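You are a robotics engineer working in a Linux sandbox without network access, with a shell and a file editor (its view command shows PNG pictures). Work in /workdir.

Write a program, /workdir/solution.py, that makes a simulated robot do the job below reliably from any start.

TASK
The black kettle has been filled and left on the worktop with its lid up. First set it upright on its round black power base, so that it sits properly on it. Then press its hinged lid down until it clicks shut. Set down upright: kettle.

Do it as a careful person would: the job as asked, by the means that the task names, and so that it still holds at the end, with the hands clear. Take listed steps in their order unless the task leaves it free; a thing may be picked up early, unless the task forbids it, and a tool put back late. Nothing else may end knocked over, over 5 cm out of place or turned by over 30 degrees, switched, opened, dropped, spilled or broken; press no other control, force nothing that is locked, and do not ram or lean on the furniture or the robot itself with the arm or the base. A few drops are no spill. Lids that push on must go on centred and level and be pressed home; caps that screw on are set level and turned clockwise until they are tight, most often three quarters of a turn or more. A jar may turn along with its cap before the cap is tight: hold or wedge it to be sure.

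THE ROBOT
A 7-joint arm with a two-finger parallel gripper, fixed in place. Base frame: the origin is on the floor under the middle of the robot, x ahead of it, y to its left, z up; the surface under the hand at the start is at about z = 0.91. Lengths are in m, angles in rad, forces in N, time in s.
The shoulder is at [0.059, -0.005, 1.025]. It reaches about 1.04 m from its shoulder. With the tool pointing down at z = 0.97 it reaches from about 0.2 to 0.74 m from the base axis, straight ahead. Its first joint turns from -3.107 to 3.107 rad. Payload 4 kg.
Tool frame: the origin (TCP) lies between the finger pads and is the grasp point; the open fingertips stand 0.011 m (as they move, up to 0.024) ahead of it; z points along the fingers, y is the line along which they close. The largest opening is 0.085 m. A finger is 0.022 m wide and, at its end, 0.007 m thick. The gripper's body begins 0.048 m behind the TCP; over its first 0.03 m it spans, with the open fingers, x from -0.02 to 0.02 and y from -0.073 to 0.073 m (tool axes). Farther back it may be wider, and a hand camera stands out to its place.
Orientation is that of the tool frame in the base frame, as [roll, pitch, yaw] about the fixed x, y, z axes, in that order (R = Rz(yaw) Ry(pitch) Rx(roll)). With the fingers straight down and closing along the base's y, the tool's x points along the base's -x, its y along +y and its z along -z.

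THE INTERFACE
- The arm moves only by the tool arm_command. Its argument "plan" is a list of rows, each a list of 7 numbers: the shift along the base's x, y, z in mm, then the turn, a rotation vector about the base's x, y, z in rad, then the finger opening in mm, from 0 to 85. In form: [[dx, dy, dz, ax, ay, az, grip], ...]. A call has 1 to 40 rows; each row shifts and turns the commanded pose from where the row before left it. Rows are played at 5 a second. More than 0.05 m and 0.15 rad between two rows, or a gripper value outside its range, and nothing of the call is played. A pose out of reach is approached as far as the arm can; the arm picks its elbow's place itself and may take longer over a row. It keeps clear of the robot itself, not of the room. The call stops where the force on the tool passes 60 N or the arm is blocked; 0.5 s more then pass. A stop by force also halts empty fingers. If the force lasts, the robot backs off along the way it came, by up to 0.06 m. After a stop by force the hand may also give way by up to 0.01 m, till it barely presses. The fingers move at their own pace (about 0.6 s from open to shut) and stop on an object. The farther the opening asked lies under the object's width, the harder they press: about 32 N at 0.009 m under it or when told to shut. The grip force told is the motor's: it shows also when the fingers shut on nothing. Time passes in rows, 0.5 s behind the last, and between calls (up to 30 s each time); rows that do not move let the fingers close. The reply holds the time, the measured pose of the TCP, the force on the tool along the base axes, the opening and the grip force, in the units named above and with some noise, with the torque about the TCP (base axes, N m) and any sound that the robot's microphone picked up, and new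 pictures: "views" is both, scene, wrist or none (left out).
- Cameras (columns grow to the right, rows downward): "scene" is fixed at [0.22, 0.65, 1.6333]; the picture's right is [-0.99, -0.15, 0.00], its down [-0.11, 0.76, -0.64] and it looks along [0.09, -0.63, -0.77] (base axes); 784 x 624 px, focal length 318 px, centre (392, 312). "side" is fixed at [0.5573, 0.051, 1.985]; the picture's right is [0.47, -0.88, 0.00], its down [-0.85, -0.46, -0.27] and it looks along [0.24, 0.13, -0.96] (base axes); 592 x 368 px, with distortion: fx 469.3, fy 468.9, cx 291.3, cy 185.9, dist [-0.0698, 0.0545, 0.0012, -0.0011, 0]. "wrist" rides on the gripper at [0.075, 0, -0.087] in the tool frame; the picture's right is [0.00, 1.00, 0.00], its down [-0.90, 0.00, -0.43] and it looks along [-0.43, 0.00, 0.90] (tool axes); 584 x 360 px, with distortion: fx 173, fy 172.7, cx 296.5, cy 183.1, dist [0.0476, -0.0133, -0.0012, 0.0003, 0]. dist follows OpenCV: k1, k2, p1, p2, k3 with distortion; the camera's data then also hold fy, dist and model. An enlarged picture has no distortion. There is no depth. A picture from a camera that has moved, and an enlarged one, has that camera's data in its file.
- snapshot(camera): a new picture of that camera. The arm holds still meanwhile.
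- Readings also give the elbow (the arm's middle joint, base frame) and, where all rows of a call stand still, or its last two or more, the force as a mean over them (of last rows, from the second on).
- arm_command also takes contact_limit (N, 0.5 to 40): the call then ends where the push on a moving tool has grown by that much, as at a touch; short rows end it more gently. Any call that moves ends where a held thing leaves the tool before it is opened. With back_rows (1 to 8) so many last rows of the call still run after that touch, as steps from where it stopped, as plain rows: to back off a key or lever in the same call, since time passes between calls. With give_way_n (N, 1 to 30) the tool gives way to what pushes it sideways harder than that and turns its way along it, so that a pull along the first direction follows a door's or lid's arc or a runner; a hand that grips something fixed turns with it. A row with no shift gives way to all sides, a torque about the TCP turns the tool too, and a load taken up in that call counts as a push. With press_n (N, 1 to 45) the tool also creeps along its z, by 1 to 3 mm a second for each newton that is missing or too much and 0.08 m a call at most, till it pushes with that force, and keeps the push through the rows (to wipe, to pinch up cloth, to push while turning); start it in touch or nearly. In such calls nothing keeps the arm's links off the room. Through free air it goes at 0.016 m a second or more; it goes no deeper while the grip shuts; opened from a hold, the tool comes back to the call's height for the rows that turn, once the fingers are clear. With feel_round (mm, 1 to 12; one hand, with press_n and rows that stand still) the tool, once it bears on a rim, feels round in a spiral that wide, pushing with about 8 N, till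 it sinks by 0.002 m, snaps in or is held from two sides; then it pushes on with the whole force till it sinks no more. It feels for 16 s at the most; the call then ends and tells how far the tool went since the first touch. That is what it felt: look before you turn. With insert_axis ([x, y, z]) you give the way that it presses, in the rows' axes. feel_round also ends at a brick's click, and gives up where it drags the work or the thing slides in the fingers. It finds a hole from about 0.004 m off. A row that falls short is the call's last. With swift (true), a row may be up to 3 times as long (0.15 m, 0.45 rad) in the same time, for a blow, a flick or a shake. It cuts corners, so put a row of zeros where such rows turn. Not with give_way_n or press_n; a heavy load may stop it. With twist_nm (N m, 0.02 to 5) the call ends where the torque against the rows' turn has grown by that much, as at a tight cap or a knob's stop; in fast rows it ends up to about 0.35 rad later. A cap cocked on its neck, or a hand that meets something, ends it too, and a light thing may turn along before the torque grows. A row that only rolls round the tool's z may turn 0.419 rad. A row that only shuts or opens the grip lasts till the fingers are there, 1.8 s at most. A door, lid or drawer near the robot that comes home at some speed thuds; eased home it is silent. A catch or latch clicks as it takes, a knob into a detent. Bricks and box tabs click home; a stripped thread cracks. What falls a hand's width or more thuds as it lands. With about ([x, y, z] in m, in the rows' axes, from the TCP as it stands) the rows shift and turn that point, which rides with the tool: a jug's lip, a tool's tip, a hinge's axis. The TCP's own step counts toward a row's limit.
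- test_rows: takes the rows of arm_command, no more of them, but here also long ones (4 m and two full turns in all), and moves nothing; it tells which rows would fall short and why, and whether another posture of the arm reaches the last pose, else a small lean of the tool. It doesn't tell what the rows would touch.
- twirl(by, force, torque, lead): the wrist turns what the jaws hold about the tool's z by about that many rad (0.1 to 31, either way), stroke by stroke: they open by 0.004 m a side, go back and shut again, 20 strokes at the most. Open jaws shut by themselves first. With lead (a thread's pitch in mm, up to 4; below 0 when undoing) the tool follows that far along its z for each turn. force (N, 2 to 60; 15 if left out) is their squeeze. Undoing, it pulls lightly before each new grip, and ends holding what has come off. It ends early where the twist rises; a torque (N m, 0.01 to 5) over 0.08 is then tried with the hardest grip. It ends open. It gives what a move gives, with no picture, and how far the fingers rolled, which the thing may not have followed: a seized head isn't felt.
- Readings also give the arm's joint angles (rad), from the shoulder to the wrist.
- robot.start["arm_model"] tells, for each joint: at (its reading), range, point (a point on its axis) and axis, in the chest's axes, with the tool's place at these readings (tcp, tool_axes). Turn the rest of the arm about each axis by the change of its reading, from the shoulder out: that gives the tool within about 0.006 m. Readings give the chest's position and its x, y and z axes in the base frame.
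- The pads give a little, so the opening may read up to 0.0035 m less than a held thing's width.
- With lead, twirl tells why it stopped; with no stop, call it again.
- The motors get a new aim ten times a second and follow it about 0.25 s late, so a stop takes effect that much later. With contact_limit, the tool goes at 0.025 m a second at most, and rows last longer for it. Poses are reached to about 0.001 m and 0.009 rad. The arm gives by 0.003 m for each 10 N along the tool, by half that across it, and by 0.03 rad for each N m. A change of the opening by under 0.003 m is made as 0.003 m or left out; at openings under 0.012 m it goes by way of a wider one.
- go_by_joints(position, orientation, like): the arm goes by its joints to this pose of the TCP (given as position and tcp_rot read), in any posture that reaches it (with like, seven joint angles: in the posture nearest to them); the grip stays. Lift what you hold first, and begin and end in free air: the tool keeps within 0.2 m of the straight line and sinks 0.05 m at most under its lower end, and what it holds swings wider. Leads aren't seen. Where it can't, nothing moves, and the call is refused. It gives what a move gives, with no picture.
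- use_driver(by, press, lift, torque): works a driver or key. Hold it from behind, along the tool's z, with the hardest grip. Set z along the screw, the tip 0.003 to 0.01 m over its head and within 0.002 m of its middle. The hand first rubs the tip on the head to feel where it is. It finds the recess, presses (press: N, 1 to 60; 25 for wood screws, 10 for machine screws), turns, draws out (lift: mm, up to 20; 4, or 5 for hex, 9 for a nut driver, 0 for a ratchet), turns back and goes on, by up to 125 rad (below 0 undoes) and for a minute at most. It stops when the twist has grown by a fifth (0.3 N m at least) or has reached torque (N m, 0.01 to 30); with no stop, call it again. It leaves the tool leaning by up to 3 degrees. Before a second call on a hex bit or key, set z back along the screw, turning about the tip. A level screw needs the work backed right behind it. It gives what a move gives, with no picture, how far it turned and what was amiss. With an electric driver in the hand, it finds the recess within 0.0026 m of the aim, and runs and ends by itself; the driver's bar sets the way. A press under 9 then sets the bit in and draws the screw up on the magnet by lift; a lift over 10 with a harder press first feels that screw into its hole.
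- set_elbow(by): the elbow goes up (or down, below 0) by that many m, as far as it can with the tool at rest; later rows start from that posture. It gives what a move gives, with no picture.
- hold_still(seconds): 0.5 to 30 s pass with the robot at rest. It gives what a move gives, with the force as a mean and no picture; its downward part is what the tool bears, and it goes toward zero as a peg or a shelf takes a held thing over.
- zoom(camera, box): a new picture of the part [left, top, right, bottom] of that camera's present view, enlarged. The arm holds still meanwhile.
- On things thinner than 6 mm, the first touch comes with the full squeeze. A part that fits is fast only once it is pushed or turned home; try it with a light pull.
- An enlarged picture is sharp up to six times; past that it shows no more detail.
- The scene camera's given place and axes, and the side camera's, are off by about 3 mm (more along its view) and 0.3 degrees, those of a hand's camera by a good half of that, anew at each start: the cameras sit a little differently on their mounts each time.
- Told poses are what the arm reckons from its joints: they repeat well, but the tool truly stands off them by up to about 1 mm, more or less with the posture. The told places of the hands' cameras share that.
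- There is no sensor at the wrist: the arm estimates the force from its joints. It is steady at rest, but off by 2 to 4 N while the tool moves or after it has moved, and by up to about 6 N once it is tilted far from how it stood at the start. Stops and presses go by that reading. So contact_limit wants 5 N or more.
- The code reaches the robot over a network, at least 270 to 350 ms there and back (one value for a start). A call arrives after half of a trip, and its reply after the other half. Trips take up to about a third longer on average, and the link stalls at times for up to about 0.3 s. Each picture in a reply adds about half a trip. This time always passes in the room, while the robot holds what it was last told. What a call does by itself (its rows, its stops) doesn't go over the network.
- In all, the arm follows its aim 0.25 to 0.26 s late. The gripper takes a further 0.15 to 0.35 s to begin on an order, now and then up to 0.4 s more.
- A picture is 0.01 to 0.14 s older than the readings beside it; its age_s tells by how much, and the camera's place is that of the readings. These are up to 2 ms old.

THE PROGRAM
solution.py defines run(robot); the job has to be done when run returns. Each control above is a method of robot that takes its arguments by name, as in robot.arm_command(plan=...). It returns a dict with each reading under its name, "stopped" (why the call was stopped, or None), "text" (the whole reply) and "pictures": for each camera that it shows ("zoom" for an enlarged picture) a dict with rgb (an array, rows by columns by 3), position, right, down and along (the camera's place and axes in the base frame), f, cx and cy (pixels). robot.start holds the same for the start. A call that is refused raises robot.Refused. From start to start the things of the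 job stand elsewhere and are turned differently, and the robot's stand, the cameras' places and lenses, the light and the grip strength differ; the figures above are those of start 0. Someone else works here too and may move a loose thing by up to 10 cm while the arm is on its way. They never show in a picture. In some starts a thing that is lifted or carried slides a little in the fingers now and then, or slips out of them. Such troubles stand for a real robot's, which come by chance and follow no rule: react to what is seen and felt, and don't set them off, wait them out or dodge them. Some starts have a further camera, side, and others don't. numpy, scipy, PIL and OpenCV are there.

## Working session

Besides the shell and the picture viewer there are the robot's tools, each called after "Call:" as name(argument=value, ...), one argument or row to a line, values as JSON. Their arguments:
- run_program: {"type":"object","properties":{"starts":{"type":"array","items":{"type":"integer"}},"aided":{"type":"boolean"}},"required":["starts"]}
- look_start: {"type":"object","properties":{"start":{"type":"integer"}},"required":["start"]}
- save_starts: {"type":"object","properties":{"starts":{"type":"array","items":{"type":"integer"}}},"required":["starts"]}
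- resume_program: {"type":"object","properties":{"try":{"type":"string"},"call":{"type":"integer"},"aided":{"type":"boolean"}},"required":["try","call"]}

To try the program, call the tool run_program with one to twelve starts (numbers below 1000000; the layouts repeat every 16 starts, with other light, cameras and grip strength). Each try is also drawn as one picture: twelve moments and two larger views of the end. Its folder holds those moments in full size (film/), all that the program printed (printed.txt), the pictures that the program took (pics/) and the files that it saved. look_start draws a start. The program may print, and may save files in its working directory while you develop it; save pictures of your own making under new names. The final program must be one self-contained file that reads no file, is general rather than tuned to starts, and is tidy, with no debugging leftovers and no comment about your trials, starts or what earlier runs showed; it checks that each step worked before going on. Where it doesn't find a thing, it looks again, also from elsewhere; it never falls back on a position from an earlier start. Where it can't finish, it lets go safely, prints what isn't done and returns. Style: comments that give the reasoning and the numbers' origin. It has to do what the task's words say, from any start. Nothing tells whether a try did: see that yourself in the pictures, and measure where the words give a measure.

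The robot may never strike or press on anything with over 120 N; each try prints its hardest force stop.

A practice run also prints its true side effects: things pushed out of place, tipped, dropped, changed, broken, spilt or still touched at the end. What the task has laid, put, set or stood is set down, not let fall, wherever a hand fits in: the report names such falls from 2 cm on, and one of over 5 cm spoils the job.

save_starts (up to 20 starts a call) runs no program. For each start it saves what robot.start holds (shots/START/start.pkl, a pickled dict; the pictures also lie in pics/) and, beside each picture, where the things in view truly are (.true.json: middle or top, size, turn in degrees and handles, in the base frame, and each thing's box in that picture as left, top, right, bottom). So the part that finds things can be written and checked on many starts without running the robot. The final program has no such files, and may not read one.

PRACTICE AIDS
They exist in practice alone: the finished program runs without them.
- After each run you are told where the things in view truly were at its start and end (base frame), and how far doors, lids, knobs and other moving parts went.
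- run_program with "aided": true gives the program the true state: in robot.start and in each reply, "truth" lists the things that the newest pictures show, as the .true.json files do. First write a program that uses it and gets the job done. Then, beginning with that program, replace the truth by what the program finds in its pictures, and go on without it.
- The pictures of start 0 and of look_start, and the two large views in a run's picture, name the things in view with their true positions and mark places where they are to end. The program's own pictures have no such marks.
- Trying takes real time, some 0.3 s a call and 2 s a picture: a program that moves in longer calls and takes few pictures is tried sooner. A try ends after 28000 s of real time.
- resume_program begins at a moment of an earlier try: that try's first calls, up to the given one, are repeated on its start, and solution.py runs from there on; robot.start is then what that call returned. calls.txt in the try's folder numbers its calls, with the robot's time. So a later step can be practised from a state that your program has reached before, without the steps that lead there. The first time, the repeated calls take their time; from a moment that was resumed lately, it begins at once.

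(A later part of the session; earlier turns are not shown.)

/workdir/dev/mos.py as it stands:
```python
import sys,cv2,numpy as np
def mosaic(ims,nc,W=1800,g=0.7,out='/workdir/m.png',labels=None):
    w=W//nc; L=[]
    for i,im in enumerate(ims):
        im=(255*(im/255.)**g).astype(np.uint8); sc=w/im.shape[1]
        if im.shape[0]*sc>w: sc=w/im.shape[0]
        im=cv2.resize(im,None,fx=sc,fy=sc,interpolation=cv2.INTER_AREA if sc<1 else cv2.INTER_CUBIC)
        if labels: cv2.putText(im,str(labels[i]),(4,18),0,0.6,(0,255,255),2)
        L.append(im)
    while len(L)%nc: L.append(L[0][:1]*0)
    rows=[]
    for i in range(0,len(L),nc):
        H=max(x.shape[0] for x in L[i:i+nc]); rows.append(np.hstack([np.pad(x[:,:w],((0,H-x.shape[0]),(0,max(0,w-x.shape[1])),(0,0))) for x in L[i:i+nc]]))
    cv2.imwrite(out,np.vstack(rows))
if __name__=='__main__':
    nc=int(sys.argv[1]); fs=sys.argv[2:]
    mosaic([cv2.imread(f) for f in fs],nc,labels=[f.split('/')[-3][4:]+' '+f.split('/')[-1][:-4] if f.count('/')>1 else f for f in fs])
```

```bash
cd /workdir && wc -l src/*.py dev/*.py && cat src/a_geom.py src/b_shapes.py src/c_view.py
```

```text
   43 src/a_geom.py
   25 src/b_shapes.py
  162 src/c_view.py
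   90 src/d_find.py
  100 src/e_arm.py
  310 src/f_job.py
   30 dev/clr.py
   15 dev/e1.py
   17 dev/e2.py
   28 dev/e3.py
   27 dev/e4.py
   60 dev/e5.py
   24 dev/e6.py
   25 dev/e7.py
   24 dev/e8.py
   27 dev/h.py
   41 dev/hook.py
   27 dev/kin.py
   61 dev/lib.py
   17 dev/mos.py
   36 dev/off.py
   19 dev/shape0.py
    8 dev/t1.py
   33 dev/t2.py
   13 dev/t3.py
   14 dev/t4.py
    6 dev/t5.py
   22 dev/t6.py
   14 dev/t7.py
   17 dev/tri.py
   15 dev/v13.py
   17 dev/vg.py
 1367 total
import cv2
import numpy as np
from scipy import ndimage
from scipy.spatial.transform import Rotation

UP = np.array([0.0, 0.0, 1.0])
TOP = 0.91
deg = np.radians


def unit(v):
    return v / np.linalg.norm(v, axis=-1, keepdims=True)


def level(angle):
    return np.stack([np.cos(angle), np.sin(angle), np.zeros_like(angle)], -1)


def bearing(v):
    return np.arctan2(v[..., 1], v[..., 0])


def wrap(angle):
    return (angle + np.pi) % (2 * np.pi) - np.pi


def turn(vector):
    return Rotation.from_rotvec(vector).as_matrix()


def turn_between(start, end):
    return Rotation.from_matrix(end @ start.T).as_rotvec()


def ring(radius, height, n=40):
    return radius * level(np.arange(n) * 2 * np.pi / n) + height * UP


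def box(xs, ys, zs):
    return np.array([[x, y, z] for x in xs for y in ys for z in zs], float)


BALL = np.vstack([ring(np.cos(e), np.sin(e), 8) for e in (-1.2, -0.6, 0, 0.6, 1.2)])


HANDLE = np.array([(60, 178), (80, 181), (98, 180), (114, 172), (121, 158), (125, 113),
                   (126, 71), (119, 53), (104, 43), (74, 38)]) / 1000
BAR = 0.011
HINGE = np.array([0.0615, 0, 0.199])
LID_UP = deg(82)


def kettle_parts(lid):
    body = np.vstack([ring(r, z) for r, z in ((76, 0), (78, 4), (78, 16), (60.5, 191), (57, 196))])
    spout = np.vstack([box([x], (-y, y), [z]) for x, y, z in ((-75, 4, 199), (-52, 25, 198), (-64, 5, 165))])
    switch = box((97, 125), (-11.5, 11.5), (20, 25)) @ turn(deg(-60) * UP).T
    plate = np.vstack([ring(58, 198.5), ring(58, 201), [(-13, 0, 213)]])
    plate[:, 0] = np.maximum(plate[:, 0], -42)
    knob = np.vstack([ring(11, 217, 16), ring(11, 225, 16)]) + (-13, 0, 0)
    hoops = [ring(BAR, 0, 16) @ turn([0, np.arctan2(dr, dz), 0]).T + (r, 0, z)
             for (r, z), (dr, dz) in zip(HANDLE, np.gradient(HANDLE, axis=0))]
    return ([p / 1000 for p in (body, spout, switch)]
            + [(p / 1000 - HINGE) @ turn([0, lid, 0]).T + HINGE for p in (plate, knob)]
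            + [np.vstack(pair) for pair in zip(hoops, hoops[1:])])


def base_parts():
    return [np.vstack([ring(r, z, 48) for r, z in ((90, 0), (90, 12), (88.5, 23))]) / 1000]


def hand_parts(gap):
    g = 1000 * gap
    tip = 24.5 - 13.5 * (g / 85) ** 2.6
    parts = []
    for side in (-1, 1):
        pad = np.vstack([box((-11, 11), (g / 2, g / 2 + 7), [tip]),
                         box((-11, 11), (g / 2, g / 2 + 13), (tip - 7, tip - 38))])
        link = np.vstack([box((-w, w), [y], [z]) for w, y, z in (
            (19, g / 2, tip - 40), (13, g / 2 + 13, tip - 36), (13, g / 2 + 29, tip - 48),
            (13, 62 + g / 12, -60 - 0.3 * g), (13, 40, -95), (19, 6, -80))])
        parts += [pad * [1, side, 1], link * [1, side, 1]]
    parts += [np.vstack([box((-20, 20), (-20, 20), [-48]), box((-30, 30), (-42, 42), (-80, -105))]),
              box((-54, -30), (-22, 22), (-122, -82)),
              np.vstack([box((64, 97), (-13, 13), (-112, -82)), box([30], (-8, 8), (-126, -114))]),
              box((30, 76), (-46, 46), (-170, -135)),
              np.vstack([ring(42, -100, 12), ring(42, -260, 12)])]
    return [p / 1000 for p in parts]


class View:
    def __init__(self, picture, mount_error, robot_parts):
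        self.eye = np.array(picture['position'], float)
        self.axes = np.array([picture['right'], picture['down'], picture['along']], float)
        self.f = picture['f']
        self.centre = np.array([picture['cx'], picture['cy']], float) - 0.5
        self.mount_error = mount_error
        rgb = np.ascontiguousarray(picture['rgb'])
        if 'dist' in picture:
            (cx, cy), f = self.centre, self.f
            lens = np.array([[f, 0, cx], [0, picture.get('fy', f), cy], [0, 0, 1]])
            rgb = cv2.undistort(rgb, lens, np.array(picture['dist'], float), None,
                                np.array([[f, 0, cx], [0, f, cy], [0, 0, 1]]))
        self.rgb = rgb
        hidden = ndimage.binary_opening(rgb.max(2) == 0, np.ones((3, 3))).astype(np.uint8) if 'dist' in picture else np.zeros(rgb.shape[:2], np.uint8)
        for part in robot_parts:
            if self.depth(part).max() > 0.01:
                cv2.fillConvexPoly(hidden, cv2.convexHull(self.project(part).astype(np.int32)), 1)
        hidden = cv2.dilate(hidden, np.ones((5, 5), np.uint8))
        self.log = np.log(cv2.GaussianBlur(rgb.astype(np.float32), (0, 0), 0.9) + 10)
        self.log[hidden > 0] = np.nan
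        self.tone = self.log @ np.float32([1.5, 0.0, -0.5])

    def depth(self, points):
        return (points - self.eye) @ self.axes[2]

    def project(self, points):
        local = (points - self.eye) @ self.axes.T
        return self.centre + self.f * local[..., :2] / np.maximum(local[..., 2:], 0.005)

    def sample(self, pixels, image=None):
        image = self.tone if image is None else image
        flat = pixels.reshape(-1, 2)
        values = ndimage.map_coordinates(image, flat.T[::-1], order=1, cval=np.nan)
        return values.reshape(pixels.shape[:-1])


class Thing:
    def __init__(self, parts, foot, axes):
        self.parts, self.foot, self.axes = parts, np.array(foot, float), axes
        self.support = 0.0

    def placed(self):
        return [p @ self.axes.T + self.foot for p in self.parts]

    @property
    def yaw(self):
        return bearing(self.axes[:, 0])

    @property
    def tilt(self):
        return np.arccos(min(1.0, self.axes[2, 2]))

    def pose(self, local):
        return self.foot + self.axes @ local[0], self.axes @ local[1]


def outline(view, things, spacing=0.005):
    hulls, found = [], []
    for index, thing in enumerate(things):
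        for part in thing.placed():
            if view.depth(part).min() < 0.01:
                part = part[view.depth(part) > 0.01]
                if len(part) < 4:
                    continue
            pixels = view.project(part)
            a = cv2.convexHull(pixels.astype(np.float32), returnPoints=False)[:, 0]
            b = np.roll(a, -1)
            normal = unit((pixels[b] - pixels[a]) @ [[0, -1], [1, 0]] + 1e-9)
            hulls.append((normal, (normal * pixels[a]).sum(1)))
            length = np.linalg.norm(pixels[b] - pixels[a], axis=1) * view.depth(part[a]) / view.f
            run = np.r_[0, np.cumsum(length)]
            at = np.arange(spacing / 2, run[-1], spacing)
            edge = np.searchsorted(run, at) - 1
            share = ((at - run[edge]) / length[edge])[:, None]
            found.append(np.column_stack([part[a[edge]] * (1 - share) + part[b[edge]] * share,
                                          normal[edge], np.full(len(edge), index)]))
    if not found:
        return np.zeros((0, 3)), np.zeros((0, 2)), np.zeros(0, int)
    found = np.vstack(found)
    points, normals = found[:, :3], found[:, 3:5]
    outside = view.project(points) + normals * (0.002 * view.f / view.depth(points))[:, None]
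    keep = np.isfinite(view.sample(outside))
    for normal, offset in hulls:
        keep &= (outside @ normal.T - offset).max(1) > 0
    return points[keep], normals[keep], found[keep, 5].astype(int)


def find_edges(view, points, normals, reach):
    scale = view.f / view.depth(points)
    steps = np.linspace(-reach, reach, 25)
    half = np.maximum(1.0, scale * max(0.0008, reach / 10))[:, None, None] * normals[:, None]
    along = (0.0015 * scale)[:, None, None] * (normals @ [[0, 1], [-1, 0]])[:, None]
    line = view.project(points)[:, None] + (scale[:, None] * steps)[..., None] * normals[:, None]
    rise = sum(view.sample(line + half + k * along) - view.sample(line - half + k * along) for k in (-1, 0, 1)) / 3
    rise = np.nan_to_num(np.maximum(rise, -0.4 * rise))
    peak = (rise[:, 1:-1] >= rise[:, :-2]) & (rise[:, 1:-1] > rise[:, 2:])
    best = 1 + (peak * rise[:, 1:-1] * np.exp(-(steps[1:-1] / reach) ** 2)).argmax(1)
    before, at, after = (rise[np.arange(len(best)), best + k] for k in (-1, 0, 1))
    offset = steps[best] + (steps[1] - steps[0]) * np.clip(0.5 * (after - before) / (2 * at - before - after + 1e-6), -0.5, 0.5)
    return offset, peak.any(1) * np.clip((at - 0.04) / 0.2, 0, 1)


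def fit(things, slack, views, others=(), reaches=(0.012, 0.012, 0.008, 0.006, 0.004, 0.003, 0.003)):
    n = 6 * len(things)
    sigma = np.r_[np.ravel(slack), np.repeat([v.mount_error for v in views], 2)]
    moved = np.zeros(len(sigma))
    centres = [v.centre for v in views]
    for reach in reaches:
        rows, errors, strengths, owners = [np.zeros((0, len(sigma)))], [[]], [[]], [[]]
        for k, view in enumerate(views):
            view.centre = centres[k] + view.f * moved[n + 2 * k:n + 2 * k + 2]
            points, normals, owner = outline(view, [*things, *others])
            points, normals, owner = (a[owner < len(things)] for a in (points, normals, owner))
            if len(points):
                offset, strength = find_edges(view, points, normals, reach)
                depth = view.depth(points)
                slope = ((view.project(points) - view.centre) * normals).sum(1) / view.f
                outward = np.column_stack([normals, -slope]) @ view.axes
                row = np.zeros((len(points), len(sigma)))
                for i, thing in enumerate(things):
                    row[:, 6 * i:6 * i + 6] = (owner == i)[:, None] * np.hstack([outward, np.cross(points - thing.foot, outward)])
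                row[:, n + 2 * k:n + 2 * k + 2] = normals * depth[:, None]
                rows.append(row), errors.append(offset), strengths.append(strength), owners.append(owner)
            view.centre = centres[k]
        rows, errors, strengths, owners = map(np.concatenate, (rows, errors, strengths, owners))
        step = np.zeros(len(sigma))
        for width in (reach, reach / 2, reach / 3, reach / 3):
            weight = strengths / (1 + ((errors - rows @ step) / width) ** 2) ** 2 / 0.003 ** 2
            information = (rows.T * weight) @ rows + np.diag(sigma ** -2.0)
            step = np.linalg.solve(information, (rows.T * weight) @ errors - moved / sigma ** 2)
        moved += step
        for i, thing in enumerate(things):
            thing.foot = thing.foot + step[6 * i:6 * i + 3]
            thing.axes = turn(step[6 * i + 3:6 * i + 6]) @ thing.axes
    agree = strengths * np.exp(-((errors - rows @ step) / 0.0015) ** 2)
    doubt = np.sqrt(np.diag(np.linalg.inv(information)))
    for i, thing in enumerate(things):
        thing.support = agree[owners == i].sum() / ((owners == i).sum() + 10)
        thing.doubt = doubt[6 * i:6 * i + 6]
    return moved[n:].reshape(-1, 2)
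```

```bash
cd /workdir && cat src/d_find.py src/e_arm.py
```

```text
STANDING = (0.05, 0.05, 1e-4, 1e-4, 1e-4, 0.5)
LYING = (0.05, 0.05, 1e-4, 1e-4, 1e-4, 1e-4)
LOOSE = (0.02, 0.02, 0.005, 0.05, 0.05, 0.2)


def kettle_at(foot, yaw, lid=LID_UP):
    return Thing(kettle_parts(lid), foot, turn(yaw * UP))


def contrast(view, inside, outside):
    rise = view.sample(view.project(outside)) - view.sample(view.project(inside))
    return np.nan_to_num(np.clip(rise, -0.3, 0.4)) * (view.depth(inside) > 0.02)


def plane(middle, half):
    span = np.arange(-half, half + 0.005, 0.01)
    return middle + np.stack(np.meshgrid(span, span, [0.0], indexing='ij'), -1)[:, :, 0]


def likely_places(views, profile, grid, count):
    angle, radius, height = np.array(profile, float).T
    score = 0
    for view in views:
        places = grid[..., None, :]
        outward = level(bearing(view.eye - places) + deg(angle))
        edge = places + radius[:, None] * outward + height[:, None] * UP
        sight = unit(view.eye - edge)
        across = 0.011 * unit(outward - sight * (outward * sight).sum(-1, keepdims=True))
        score = score + contrast(view, edge - across, edge + across).mean(-1)
    peaks = np.argwhere(score == ndimage.maximum_filter(score, 7))
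    return grid[tuple(peaks[np.argsort(-score[tuple(peaks.T)])[:count]].T)]


def search_base(views, grid, others=()):
    profile = [(a, 0.09, 0.023 * (abs(a) > 90)) for a in range(-180, 180, 15)]
    found = [Thing(base_parts(), place, np.eye(3)) for place in likely_places(views, profile, grid, 5)]
    for base in found:
        fit([base], [LYING], views, others)
    return max(found, key=lambda base: base.support)


def search_kettle(views, grid, lid, others=()):
    profile = [(a, 0.079 - 0.1 * z, z) for a in (-90, 90) for z in np.linspace(0.02, 0.18, 7)]
    profile += [(a, 0.078, 0) for a in range(-60, 61, 20)] + [(a, 0.06, 0.196) for a in range(120, 241, 30)]
    shifts = box(*[np.linspace(-0.015, 0.015, 7)] * 2, [0])
    found = []
    for place in likely_places(views, profile, grid, 3):
        tried = []
        for yaw in deg(np.arange(0, 360, 10)):
            kettle, score = kettle_at(place, yaw, lid), np.zeros(len(shifts))
            for view in views:
                points, normals, _ = outline(view, [kettle], 0.01)
                moved, across = points + shifts[:, None], 0.006 * normals @ view.axes[:2]
                score += contrast(view, moved - across, moved + across).sum(1) / (len(points) + 10)
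            kettle.foot += shifts[score.argmax()]
            tried.append((score.max(), kettle))
        found.append(max(tried, key=lambda pair: pair[0])[1])
        fit(found[-1:], [STANDING], views, others)
    return max(found, key=lambda kettle: kettle.support)


class Worktop:
    def __init__(self, views, base, kettle):
        grid = plane(base.foot, 0.6)
        self.corner = grid[0, 0]
        away = np.linalg.norm(grid - base.foot, axis=-1)
        votes = np.zeros(away.shape)
        for view in views:
            pixels = view.project(grid)
            red, green, blue = (view.sample(pixels, view.log[..., k]) for k in range(3))
            covered = np.zeros(view.tone.shape, np.uint8)
            for part in kettle.placed():
                cv2.fillConvexPoly(covered, cv2.convexHull(view.project(part).astype(np.int32)), 1)
            seen = np.isfinite(red) & (view.depth(grid) > 0.05) & (view.sample(pixels, covered.astype(np.float32)) == 0)
            look = np.stack([red, red - green, green - blue], -1)
            usual = look[seen & (away > 0.1) & (away < 0.25)]
            if len(usual) > 200:
                for k in (0, 1):
                    usual = usual[usual[:, k] >= np.median(usual[:, k])]
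                off = look - np.median(usual, 0)
                votes += seen * np.where((off[..., 0] > -0.55) & (off[..., 2] - off[..., 1] < 0.13), 1, -1)
        free = (votes > 0) | (away < 0.1) | (np.linalg.norm((grid - kettle.foot)[..., :2], axis=-1) < 0.14)
        free = ndimage.median_filter(free, 5)
        self.room = 0.01 * (ndimage.distance_transform_edt(free) - ndimage.distance_transform_edt(~free))

    def clearance(self, points):
        cells = (points - self.corner)[..., :2] / 0.01
        return ndimage.map_coordinates(self.room, np.moveaxis(cells, -1, 0), order=1, mode='nearest')


def aim(azimuth, pitch, roll=0.0):
    forward = level(azimuth) * np.cos(pitch) - UP * np.sin(pitch)
    across = level(azimuth - np.pi / 2)
    return np.column_stack([np.cross(across, forward), across, forward]) @ turn(roll * UP)


class Arm:
    def __init__(self, robot):
        self.robot, self.reading, self.grip, self.clicked = robot, robot.start, 85, False
        model = robot.start['arm_model']
        shoulder, elbow, wrist = np.array(model['point'])[[1, 3, 5]]
        self.shoulder = shoulder + robot.start['chest position']
        self.upper, self.fore, self.hand = map(np.linalg.norm, (elbow - shoulder, wrist - elbow, model['tcp'] - wrist))
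        self.cameras = {name: View(robot.start['pictures'][name], 0, []) for name in ('wrist', 'scene')}
        self.eye = (self.cameras['wrist'].eye - self.tcp) @ self.axes
        self.eye_axes = self.cameras['wrist'].axes @ self.axes

    @property
    def tcp(self):
        return np.array(self.reading['position'])

    @property
    def axes(self):
        return Rotation.from_euler('xyz', self.reading['tcp_rot']).as_matrix()

    @property
    def force(self):
        return np.array(self.reading['force'])

    def call(self, control, **arguments):
        reply = getattr(self.robot, control)(**arguments)
        self.reading = {**self.reading, **reply}
        self.clicked |= any(line.startswith('heard') and 'click' in line for line in reply['text'].splitlines())
        return reply

    def posture(self, tcp, axes):
        reach = tcp - self.hand * axes[:, 2] - self.shoulder
        length = np.linalg.norm(reach)
        if not 0.29 < length < self.upper + self.fore - 0.008:
            return None
        elbow = np.arccos((length ** 2 - self.upper ** 2 - self.fore ** 2) / (2 * self.upper * self.fore))
        lean = np.arccos(reach[2] / length) - np.arcsin(self.fore * np.sin(elbow) / length)
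        rest = turn([0, -lean - elbow, 0]) @ turn(-bearing(reach) * UP) @ axes @ turn(np.pi * UP)
        wrists = [(np.arctan2(-s * rest[1, 2], s * rest[0, 2]), s * np.arccos(np.clip(rest[2, 2], -1, 1)),
                   np.arctan2(-s * rest[2, 1], -s * rest[2, 0])) for s in (1, -1)]
        wrist = min(wrists, key=lambda w: w[0] ** 2 + w[2] ** 2)
        return np.r_[bearing(reach), lean, 0, elbow, wrist] if abs(wrist[1]) < 1.7 else None

    def reaches(self, poses):
        return all(self.posture(*pose) is not None for pose in poses)

    def move(self, *poses, speed=0.15, grip=None, rest=1, **guard):
        self.grip = self.grip if grip is None else grip
        rows, (tcp, axes) = [], (self.tcp, self.axes)
        for next_tcp, next_axes in poses:
            shift, spin = next_tcp - tcp, turn_between(axes, next_axes)
            count = int(max(np.linalg.norm(shift), np.linalg.norm(spin) / 4) / (speed / 5)) + 1
            rows += [[*(1000 * shift / count).tolist(), *(spin / count).tolist(), self.grip]] * count
            tcp, axes = next_tcp, next_axes
        rows += [[0, 0, 0, 0, 0, 0, self.grip]] * rest
        return not any(self.call('arm_command', plan=rows[i:i + 40], **guard)['stopped'] for i in range(0, len(rows), 40))

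    def shift(self, by, **how):
        return self.move((self.tcp + by, self.axes), **how)

        self.move(grip=opening, rest=6)

    def swing(self, tcp, axes):
        like = self.posture(tcp, axes)
        if like is None:
            return False
        self.call('go_by_joints', position=tcp.tolist(), like=like.tolist(),
                  orientation=Rotation.from_matrix(axes).as_euler('xyz').tolist())
        return np.linalg.norm(self.tcp - tcp) < 0.02

    def view(self, camera, around=None, radius=0.0):
        lens = self.cameras[camera]
        if camera == 'wrist':
            lens.eye, lens.axes = self.tcp + self.axes @ self.eye, self.eye_axes @ self.axes.T
        if around is None:
            picture = self.call('snapshot', camera=camera)['pictures'][camera]
        else:
            size = lens.rgb.shape[1::-1]
            pixels = lens.project(around + radius * BALL)
            low, high = np.clip(pixels.min(0), 0, size), np.clip(pixels.max(0), 0, size)
            if (high - low).min() < 20:
                return []
            picture = self.call('zoom', camera=camera, box=[int(x) for x in (*low, *high)])['pictures']['zoom']
        parts = [part @ self.axes.T + self.tcp for part in hand_parts(self.reading['finger_gap'])]
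        if camera == 'wrist':
            return [View(picture, 0.005, parts[:5])]
        joints = [self.tcp - self.hand * self.axes[:, 2], np.array(self.reading['elbow']), self.shoulder]
        parts += [np.vstack([a + 0.065 * BALL, b + 0.065 * BALL]) for a, b in zip(joints, joints[1:])]
        return [View(picture, 0.007, parts)]

    def views(self, around=None, radius=0.0):
        return self.view('wrist', around, radius) + self.view('scene', around, radius)
```

```bash
cd /workdir && cat src/f_job.py dev/hook.py dev/build.sh dev/h.py
```

```text
HIGH = 1.28
RIM, SEAT = 0.023, 0.017
GRIP_POINT = np.array([0.1255, 0, 0.10])
LIFT = (GRIP_POINT + 0.003 * aim(deg(-90), deg(30))[:, 2], aim(deg(-90), deg(30), deg(-35)))
LIFT_ENTRY = (LIFT[0], aim(deg(-90), deg(30), deg(-15)))


class Unfinished(Exception):
    pass


def backed(pose, by=0.09):
    return pose[0] - by * level(bearing(pose[1][:, 2])), pose[1]


def raised(pose):
    return np.r_[pose[0][:2], HIGH], pose[1]


def upright(foot, yaw):
    return Thing([], foot, turn(yaw * UP))


def apart(a, b):
    return np.linalg.norm((a - b)[:2])


class Job:
    def __init__(self, robot):
        self.arm = Arm(robot)
        self.kettle = self.base = self.worktop = self.hold = None
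        self.lid = LID_UP
        self.todo = ['set the kettle on its base', 'press the lid shut']

    def log(self, *a):
        pass

    def rise(self):
        arm = self.arm
        if arm.tcp[2] < HIGH - 0.02 and not arm.move(raised((arm.tcp, arm.axes))):
            raise Unfinished('the way up is blocked')

    def overlook(self, target, aside=0.0):
        arm = self.arm
        self.rise()
        distance = np.linalg.norm(target[:2])
        tcp = max(0.42, distance - 0.3) * level(bearing(target) + aside) + HIGH * UP
        sight = target - tcp - 0.1 * UP
        pitch = np.clip(np.arctan2(-sight[2], np.linalg.norm(sight[:2]) + 0.05) - deg(15), deg(25), deg(50))
        if not arm.swing(tcp, aim(bearing(sight), pitch)):
            raise Unfinished('the arm cannot get to where it would look from')

    def survey(self):
        arm = self.arm
        arm.shift(-0.07 * level(bearing(arm.tcp)) + (HIGH - arm.tcp[2]) * UP)
        grid = plane(np.array([0.3, 0, TOP]), 0.9)
        views = []
        for direction in deg([-10, -55, 35, -100, 80]):
            self.overlook(0.75 * level(direction) + TOP * UP)
            views = views[:-1] + arm.views()
            self.kettle, self.base = search_kettle(views, grid, self.lid), search_base(views, grid)
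            self.log('survey')
            if min(self.kettle.support, self.base.support) > 0.25:
                return
        raise Unfinished('the kettle or its base is nowhere in sight')

    def find_kettle(self):
        for aside in (0, 0.35, -0.35):
            middle = self.kettle.foot + 0.13 * UP
            self.overlook(middle, aside)
            views = self.arm.views(middle, 0.3)
            found = [search_kettle(views, plane(np.r_[middle[:2], TOP], 0.15), lid) for lid in (LID_UP, 0.0)]
            kettle = max(found, key=lambda k: k.support)
            self.log('find kettle', [k.support for k in found])
            if kettle.support > 0.35:
                self.kettle, self.lid = kettle, LID_UP if kettle is found[0] else 0.0
                self.log('kettle')
                return
        raise Unfinished('the kettle cannot be made out')

    def find_base(self):
        for aside in (0, -0.3, 0.3):
            self.overlook(self.base.foot, aside)
            wide = self.arm.views()
            base = search_base(wide, plane(self.base.foot, 0.15), [self.kettle])
            views = self.arm.views(base.foot, 0.14)
            fit([base], [LYING], views, [self.kettle])
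            if base.support > 0.3:
                self.base = base
                self.worktop = Worktop(wide + wide[:1], base, self.kettle)
                self.log('base')
                return
        raise Unfinished('the base cannot be made out')

    def liftable(self, kettle):
        grasp = kettle.pose(LIFT)
        return self.arm.reaches([grasp, backed(grasp)])

    def approach(self, grasp, opening):
        arm, kettle = self.arm, self.kettle
        ready = backed(kettle.pose(grasp))
        self.rise()
        way = [(ready[0] + height * UP - back * level(bearing(ready[0])), ready[1])
               for back in (0, 0.03, 0.06, 0.09) for height in [HIGH - ready[0][2]]]
        above = next((pose for pose in way if arm.reaches([pose])), None)
        if above is None or not arm.swing(*above):
            raise Unfinished('the arm cannot get above the handle')
        if not arm.move(((above[0] + ready[0]) / 2, ready[1]), ready, grip=opening):
            arm.move(above)
            return False
        before = kettle.foot
        fit([kettle], [STANDING if kettle.tilt < 0.01 else LOOSE], arm.views(kettle.foot + 0.13 * UP, 0.2))
        self.log('ready')
        if kettle.support > 0.3 and apart(before, kettle.foot) < 0.015:
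            if arm.move(backed(kettle.pose(grasp), 0.05), rest=0) and arm.move(kettle.pose(grasp), contact_limit=8):
                return True
            arm.move(ready)
        else:
            kettle.foot = before
        arm.move(above)
        return False

    def withdraw(self):
        arm = self.arm
        arm.move(backed((arm.tcp, arm.axes)), speed=0.06)
        tcp, axes = raised((arm.tcp, arm.axes))
        arm.move((tcp - max(0.0, np.linalg.norm(tcp[:2]) - 0.62) * level(bearing(tcp)), axes))

    def plan_swivel(self):
        kettle = self.kettle
        pivot = kettle.foot - 0.02 * level(kettle.yaw)
        start = (kettle.yaw - bearing(kettle.foot)) % (2 * np.pi)

        def swung(angle):
            return upright(pivot + 0.02 * level(kettle.yaw + angle), kettle.yaw + angle)

        angles = np.arange(0, 2 * np.pi, deg(5)) - start
        good = angles[[self.liftable(swung(a)) for a in angles]]
        if not len(good):
            raise Unfinished('the kettle stands out of reach')
        goal = np.clip(0, good.min() + deg(20), good.max() - deg(20)) if np.ptp(good) > deg(40) else good.mean()
        steps = np.linspace(0, goal, int(abs(goal) / deg(8)) + 2)
        best = (np.inf, None, None)
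        for side in deg(np.arange(-90, 101, 10)):
            for pitch in deg([25, 40, 50]):
                axes = aim(np.pi + side, pitch)
                grasp, poses, last = (GRIP_POINT - 0.006 * axes[:, 2], axes), [], None
                for angle in steps:
                    pose = swung(angle).pose(grasp)
                    joints = self.arm.posture(*pose)
                    if joints is None or not self.arm.reaches([backed(pose)]) or last is not None and abs(joints - last).max() > 0.6:
                        break
                    poses.append(pose)
                    last = joints
                if len(poses) > 1:
                    askew = max(abs(wrap(bearing(p[1][:, 2]) - bearing(kettle.foot))) for p in poses)
                    cost = 3 * abs(goal - steps[len(poses) - 1]) + askew + 2 * max(0, abs(side) - deg(70)) + abs(pitch - deg(40))
                    best = min(best, (cost, grasp, steps[1:len(poses)]), key=lambda plan: plan[0])
        if best[1] is None:
            raise Unfinished('the handle points where the arm cannot reach it')
        return best[1:]

    def swivel(self):
        arm = self.arm
        grasp, steps = self.plan_swivel()
        self.log('swivel', np.degrees(steps[-1]), np.degrees(wrap(bearing(grasp[1][:, 2]) - np.pi)), np.degrees(np.arcsin(-grasp[1][2, 2])))
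        if not self.approach(grasp, 42):
            return
        arm.set_grip(0)
        if 0.017 < arm.reading['finger_gap'] < 0.028:
            kettle = self.kettle
            pivot = kettle.foot - 0.02 * level(kettle.yaw)
            way = [upright(pivot + 0.02 * level(kettle.yaw + a), kettle.yaw + a) for a in steps]
            arm.move(*[k.pose(grasp) for k in way], speed=0.1)
            kettle.foot, kettle.axes = way[-1].foot, way[-1].axes
        self.log('swivelled')
        arm.set_grip(42)
        self.withdraw()

    def plan_route(self):
        kettle, base = self.kettle, self.base
        rim = np.vstack([ring(0.078, 0, 16), 0.125 * level(deg([-60.0])), [(0.137, 0, 0), (0.16, -0.02, 0), (0.18, 0.06, 0), (0.16, 0.12, 0)]])
        best = (np.inf, None, None)
        for entry in bearing(base.foot) + np.pi + deg(np.arange(-80, 41, 5)):
            gate = base.foot + 0.19 * level(entry)
            for yaw in bearing(base.foot) + deg(np.arange(80, 151, 5)):
                way = self.leg(kettle.foot, kettle.yaw, gate, yaw) + self.leg(gate, yaw, base.foot, yaw)
                if self.liftable(way[-1]):
                    room = self.worktop.clearance(np.array([k.foot + rim @ k.axes.T for k in way]))
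                    near = np.array([apart(k.foot, base.foot) < 0.3 for k in way])
                    cost = (np.clip(0.04 - room[near], 0, 0.08) ** 2).sum() / near.sum() + 1e-3 * (yaw - bearing(base.foot) - deg(115)) ** 2
                    best = min(best, (cost, gate, yaw), key=lambda plan: plan[0])
        if best[1] is None:
            raise Unfinished('the base stands out of reach')
        return best[1:]

    @staticmethod
    def leg(foot, yaw, to_foot, to_yaw):
        spin = (to_yaw - bearing(to_foot)) % (2 * np.pi) - (yaw - bearing(foot)) % (2 * np.pi) + bearing(to_foot) - bearing(foot)
        return [upright(foot + s * (to_foot - foot), yaw + s * spin) for s in np.linspace(0, 1, 7)[1:]]

    def follow(self):
        kettle, arm = self.kettle, self.arm
        kettle.axes = arm.axes @ self.hold[1].T
        kettle.foot = arm.tcp - kettle.axes @ self.hold[0]

    def check_hold(self):
        kettle, arm = self.kettle, self.arm
        self.follow()
        if self.tare - arm.force[2] < 6 or arm.reading['finger_gap'] < 0.03:
            return False
        fit([kettle], [(0.004, 0.004, 0.004, 0.05, 0.05, 0.05)], arm.views(kettle.foot + 0.14 * UP, 0.21), [self.base])
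        self.hold = (arm.tcp - kettle.foot) @ kettle.axes, kettle.axes.T @ arm.axes
        self.log('hold')
        return True

    def carry(self, way, speed):
        return self.arm.move(*[k.pose(self.hold) for k in way], speed=speed, rest=3)

    def place(self):
        arm, kettle, base = self.arm, self.kettle, self.base
        gate, yaw = self.plan_route()
        self.log('route', np.degrees(bearing(gate - base.foot)), np.degrees(yaw))
        if not self.approach(LIFT_ENTRY, 47):
            return
        arm.move(kettle.pose(LIFT), grip=49, rest=3, speed=0.1)
        self.tare = arm.force[2]
        self.log('at')
        arm.set_grip(39)
        self.hold = LIFT
        arm.shift(0.013 * UP, speed=0.02, rest=3)
        low, high = 0.013 * UP, (RIM + CLEAR) * UP
        if self.check_hold():
            self.carry(self.leg(kettle.foot, kettle.yaw, gate + low, yaw), 0.1)
            self.carry([upright(gate + high, yaw)], 0.05)
            if self.check_hold():
                self.carry([upright(gate + high, yaw), upright(base.foot + high, yaw)], 0.05)
                if self.check_hold():
                    self.carry([upright(base.foot + high, yaw)], 0.05)
                    self.log('over')
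        self.put_down()

    def put_down(self):
        arm = self.arm
        arm.shift(-0.045 * UP, speed=0.01, contact_limit=9)
        self.follow()
        self.log('down')
        self.hold = None
        arm.set_grip(49)
        arm.move(self.kettle.pose(LIFT_ENTRY), speed=0.1, grip=47)
        self.log('open')
        self.withdraw()

    def seated(self):
        kettle, base = self.kettle, self.base
        self.overlook(kettle.foot + 0.12 * UP)
        views = self.arm.views(kettle.foot + 0.13 * UP, 0.21)
        fit([kettle, base], [LOOSE, LYING], views)
        self.log('seated?')
        return apart(kettle.foot, base.foot) < 0.01 and kettle.tilt < deg(1.5)

    def shut_lid(self):
        arm, kettle = self.arm, self.kettle
        arm.clicked = False
        axes = aim(deg(-90), deg(20))

        def behind_lid(angle, off):
            tip = HINGE + turn([0, angle, 0]) @ (-0.08, 0.025, off)
            return kettle.pose((tip - 0.024 * axes[:, 2], axes))

        start = behind_lid(LID_UP, 0.045)
        arm.move(backed(start, 0.12), grip=0)
        arm.move(start, speed=0.1)
        arm.move(*[behind_lid(deg(a), 0.022) for a in (82, 70, 60, 50, 40, 30)], speed=0.03, contact_limit=10)
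        self.log('pushed')
        axes = aim(deg(-90), deg(25))
        knob = kettle.pose((np.array([-0.013, -0.002, 0.228]) - 0.024 * axes[:, 2] + 0.011 * axes[:, 0], axes))
        arm.move((knob[0] + 0.015 * UP, knob[1]), speed=0.05, rest=3)
        rest = arm.force[2]
        arm.shift(-0.03 * UP, speed=0.01, contact_limit=6)
        while not arm.clicked and arm.force[2] - rest < 46 and arm.tcp[2] > knob[0][2] - 0.02:
            self.log('press')
            arm.move((arm.tcp * 0, arm.axes), rest=0) if 0 else arm.call('arm_command', plan=[[0, 0, -1.0, 0, 0, 0, 0]] * 2 + [[0] * 7] * 2)
        self.log('pressed', arm.clicked)
        arm.shift(0.035 * UP, speed=0.05)
        arm.move(backed((arm.tcp, arm.axes), 0.2))


CLEAR = 0.006


def run(robot):
    job = Job(robot)
    try:
        job.survey()
        for attempt in range(6):
            job.find_kettle()
            if not job.liftable(job.kettle):
                job.swivel()
                continue
            job.find_base()
            job.place()
            if job.seated():
                break
            return
        job.shut_lid()
    except (Unfinished, robot.Refused) as why:
        print('Not done:', why)


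# ---- development only ----
import pickle as _pk
np.set_printoptions(precision=1, suppress=True, linewidth=200)
_T = {}
_call, _view = Arm.call, Arm.view
_SAVED = []
def _c(self, control, **kw):
    r = _call(self, control, **kw)
    for t in r.get('truth') or []: _T.setdefault(t['name'], {}).update(t)
    if r.get('stopped'): print('   STOP', r['stopped'][:90])
    for l in r['text'].splitlines():
        if l.startswith('heard'): print('   ', l, r.get('time'))
    if control in ('zoom', 'snapshot'):
        _SAVED.append(dict(cam=kw['camera'], pic=r['pictures'].get('zoom') or r['pictures'][kw['camera']], p=self.tcp, R=self.axes, gap=self.reading['finger_gap'], elbow=self.reading['elbow'], time=self.reading['time'], truth=_pk.loads(_pk.dumps(_T))))
    return r
Arm.call = _c
def _true_kettle():
    k = _T['kettle']; l = _T['kettle lid']; c = np.array(k['centre'])
    R = Rotation.align_vectors([np.array(k['handles'][0]) - c, np.array(l['pivot']) - c, np.array(l['axis']) * 0.1], [[0.094, 0, 0.015], [0.030, 0, 0.101], [0, 0.1, 0]])[0].as_matrix()
    return c - R @ [0.0315, 0, 0.098], R
def _lean(R):
    y = bearing(R[:, 0]); return np.degrees([R[:, 2] @ level(y), R[:, 2] @ level(y + np.pi / 2)])
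def _log(self, tag, *a):
    arm = self.arm; k, b = self.kettle, self.base; r = arm.reading
    s = '%5.1f %-9s %s' % (r['time'], tag, ' '.join(str(np.round(x, 2).tolist()) for x in a))
    if not a:
        s += 'K %s y%.0f ln%s s%.2f B s%.2f k-b%s' % ((k.foot * 1000).round().astype(int), np.degrees(k.yaw), _lean(k.axes), k.support, b.support, ((k.foot - b.foot) * 1000).round().astype(int))
        if 'kettle' in _T and 'kettle base' in _T:
            c, R = _true_kettle(); B = np.r_[_T['kettle base']['top'][:2], TOP]
            s += ' | eK%s ey%.1f eB%s T k-b%s ln%s by%.0f lid%.0f' % (((k.foot - c) * 1000).round().astype(int), np.degrees(wrap(k.yaw - bearing(R[:, 0]))), ((b.foot - B)[:2] * 1000).round().astype(int), ((c - B) * 1000).round().astype(int), _lean(R), _T['kettle base']['yaw'], _T['kettle lid']['now'])
        s += ' | F%s g%.1f/%.0f' % (np.round(r['force']).astype(int), r['finger_gap'] * 1000, r['grip_force'])
        if tag in ('ready', 'over', 'swivelled', 'pushed'): s += ' q%s' % np.array(r['joint angles'])
    if _SAVED: _SAVED[-1].setdefault('tag', tag)
    print(s)
Job.log = _log
_run = run
def run(robot):
    try: _run(robot)
    finally: _pk.dump(_SAVED, open('data.pkl', 'wb'))
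cd /workdir; cat src/[a-f]_*.py dev/hook.py $1 > solution.py; python3 -c "import solution"
import sys,pickle,glob,time,json,copy
sys.path.insert(0,'/workdir/dev')
for f in ('src/a_geom.py','src/b_shapes.py','src/c_view.py','src/d_find.py','src/e_arm.py','src/f_job.py'): exec(open('/workdir/'+f).read())
from mos import mosaic
from kin import Kin
np.set_printoptions(precision=3,suppress=True,linewidth=200)
def data(s): return pickle.load(open(glob.glob(f'/workdir/runs/01[34]_start{s}/data.pkl')[0],'rb'))
def mkview(pic,cam,p,R,gap,q=None,K=None):
    parts=[x@R.T+p for x in hand_parts(gap)]
    if cam=='wrist': parts=parts[:5]
    elif K is not None:
        P=K.fk(q)[2]; ch=[p-0.26*R[:,2],P[5],P[3],P[1]]
        parts+=[np.vstack([a+0.065*BALL,b+0.065*BALL]) for a,b in zip(ch,ch[1:])]
    return View(pic,0.005 if cam=='wrist' else 0.007,parts)
def kin_of(s): return Kin(pickle.load(open(f'/workdir/shots/{s}/start.pkl','rb'))['arm_model'])
def dview(d,K): return mkview(d['pic'],d['cam'],d['p'],d['R'],d.get('gap',0.085),d['q'],K)
def tk(T):
    k=T['kettle']; a=deg(k['yaw']); c=np.array(k['centre'])-0.0315*level(a); c[2]=k['centre'][2]-0.098
    return Thing(kettle_parts(deg(T['kettle lid']['now'])),c,turn(a*UP))
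def tb(T): return Thing(base_parts(),np.r_[T['kettle base']['top'][:2],0.91],np.eye(3))
def draw(v,things,shift=(0,0),up=1):
    c=v.centre; v.centre=c+v.f*np.array(shift); im=v.rgb[:,:,::-1].copy(); im[np.isnan(v.tone)]//=2
    if up!=1: im=cv2.resize(im,None,fx=up,fy=up,interpolation=cv2.INTER_CUBIC)
    P,N,o=outline(v,things,0.004)
    for u in v.project(P): cv2.circle(im,tuple(int(x) for x in np.round(((u+.5)*up-.5)*16)),14,(0,255,0),-1,cv2.LINE_AA,4)
    v.centre=c; return im
```

```bash
cd /workdir && sh dev/build.sh && echo built
```

```text
built
```

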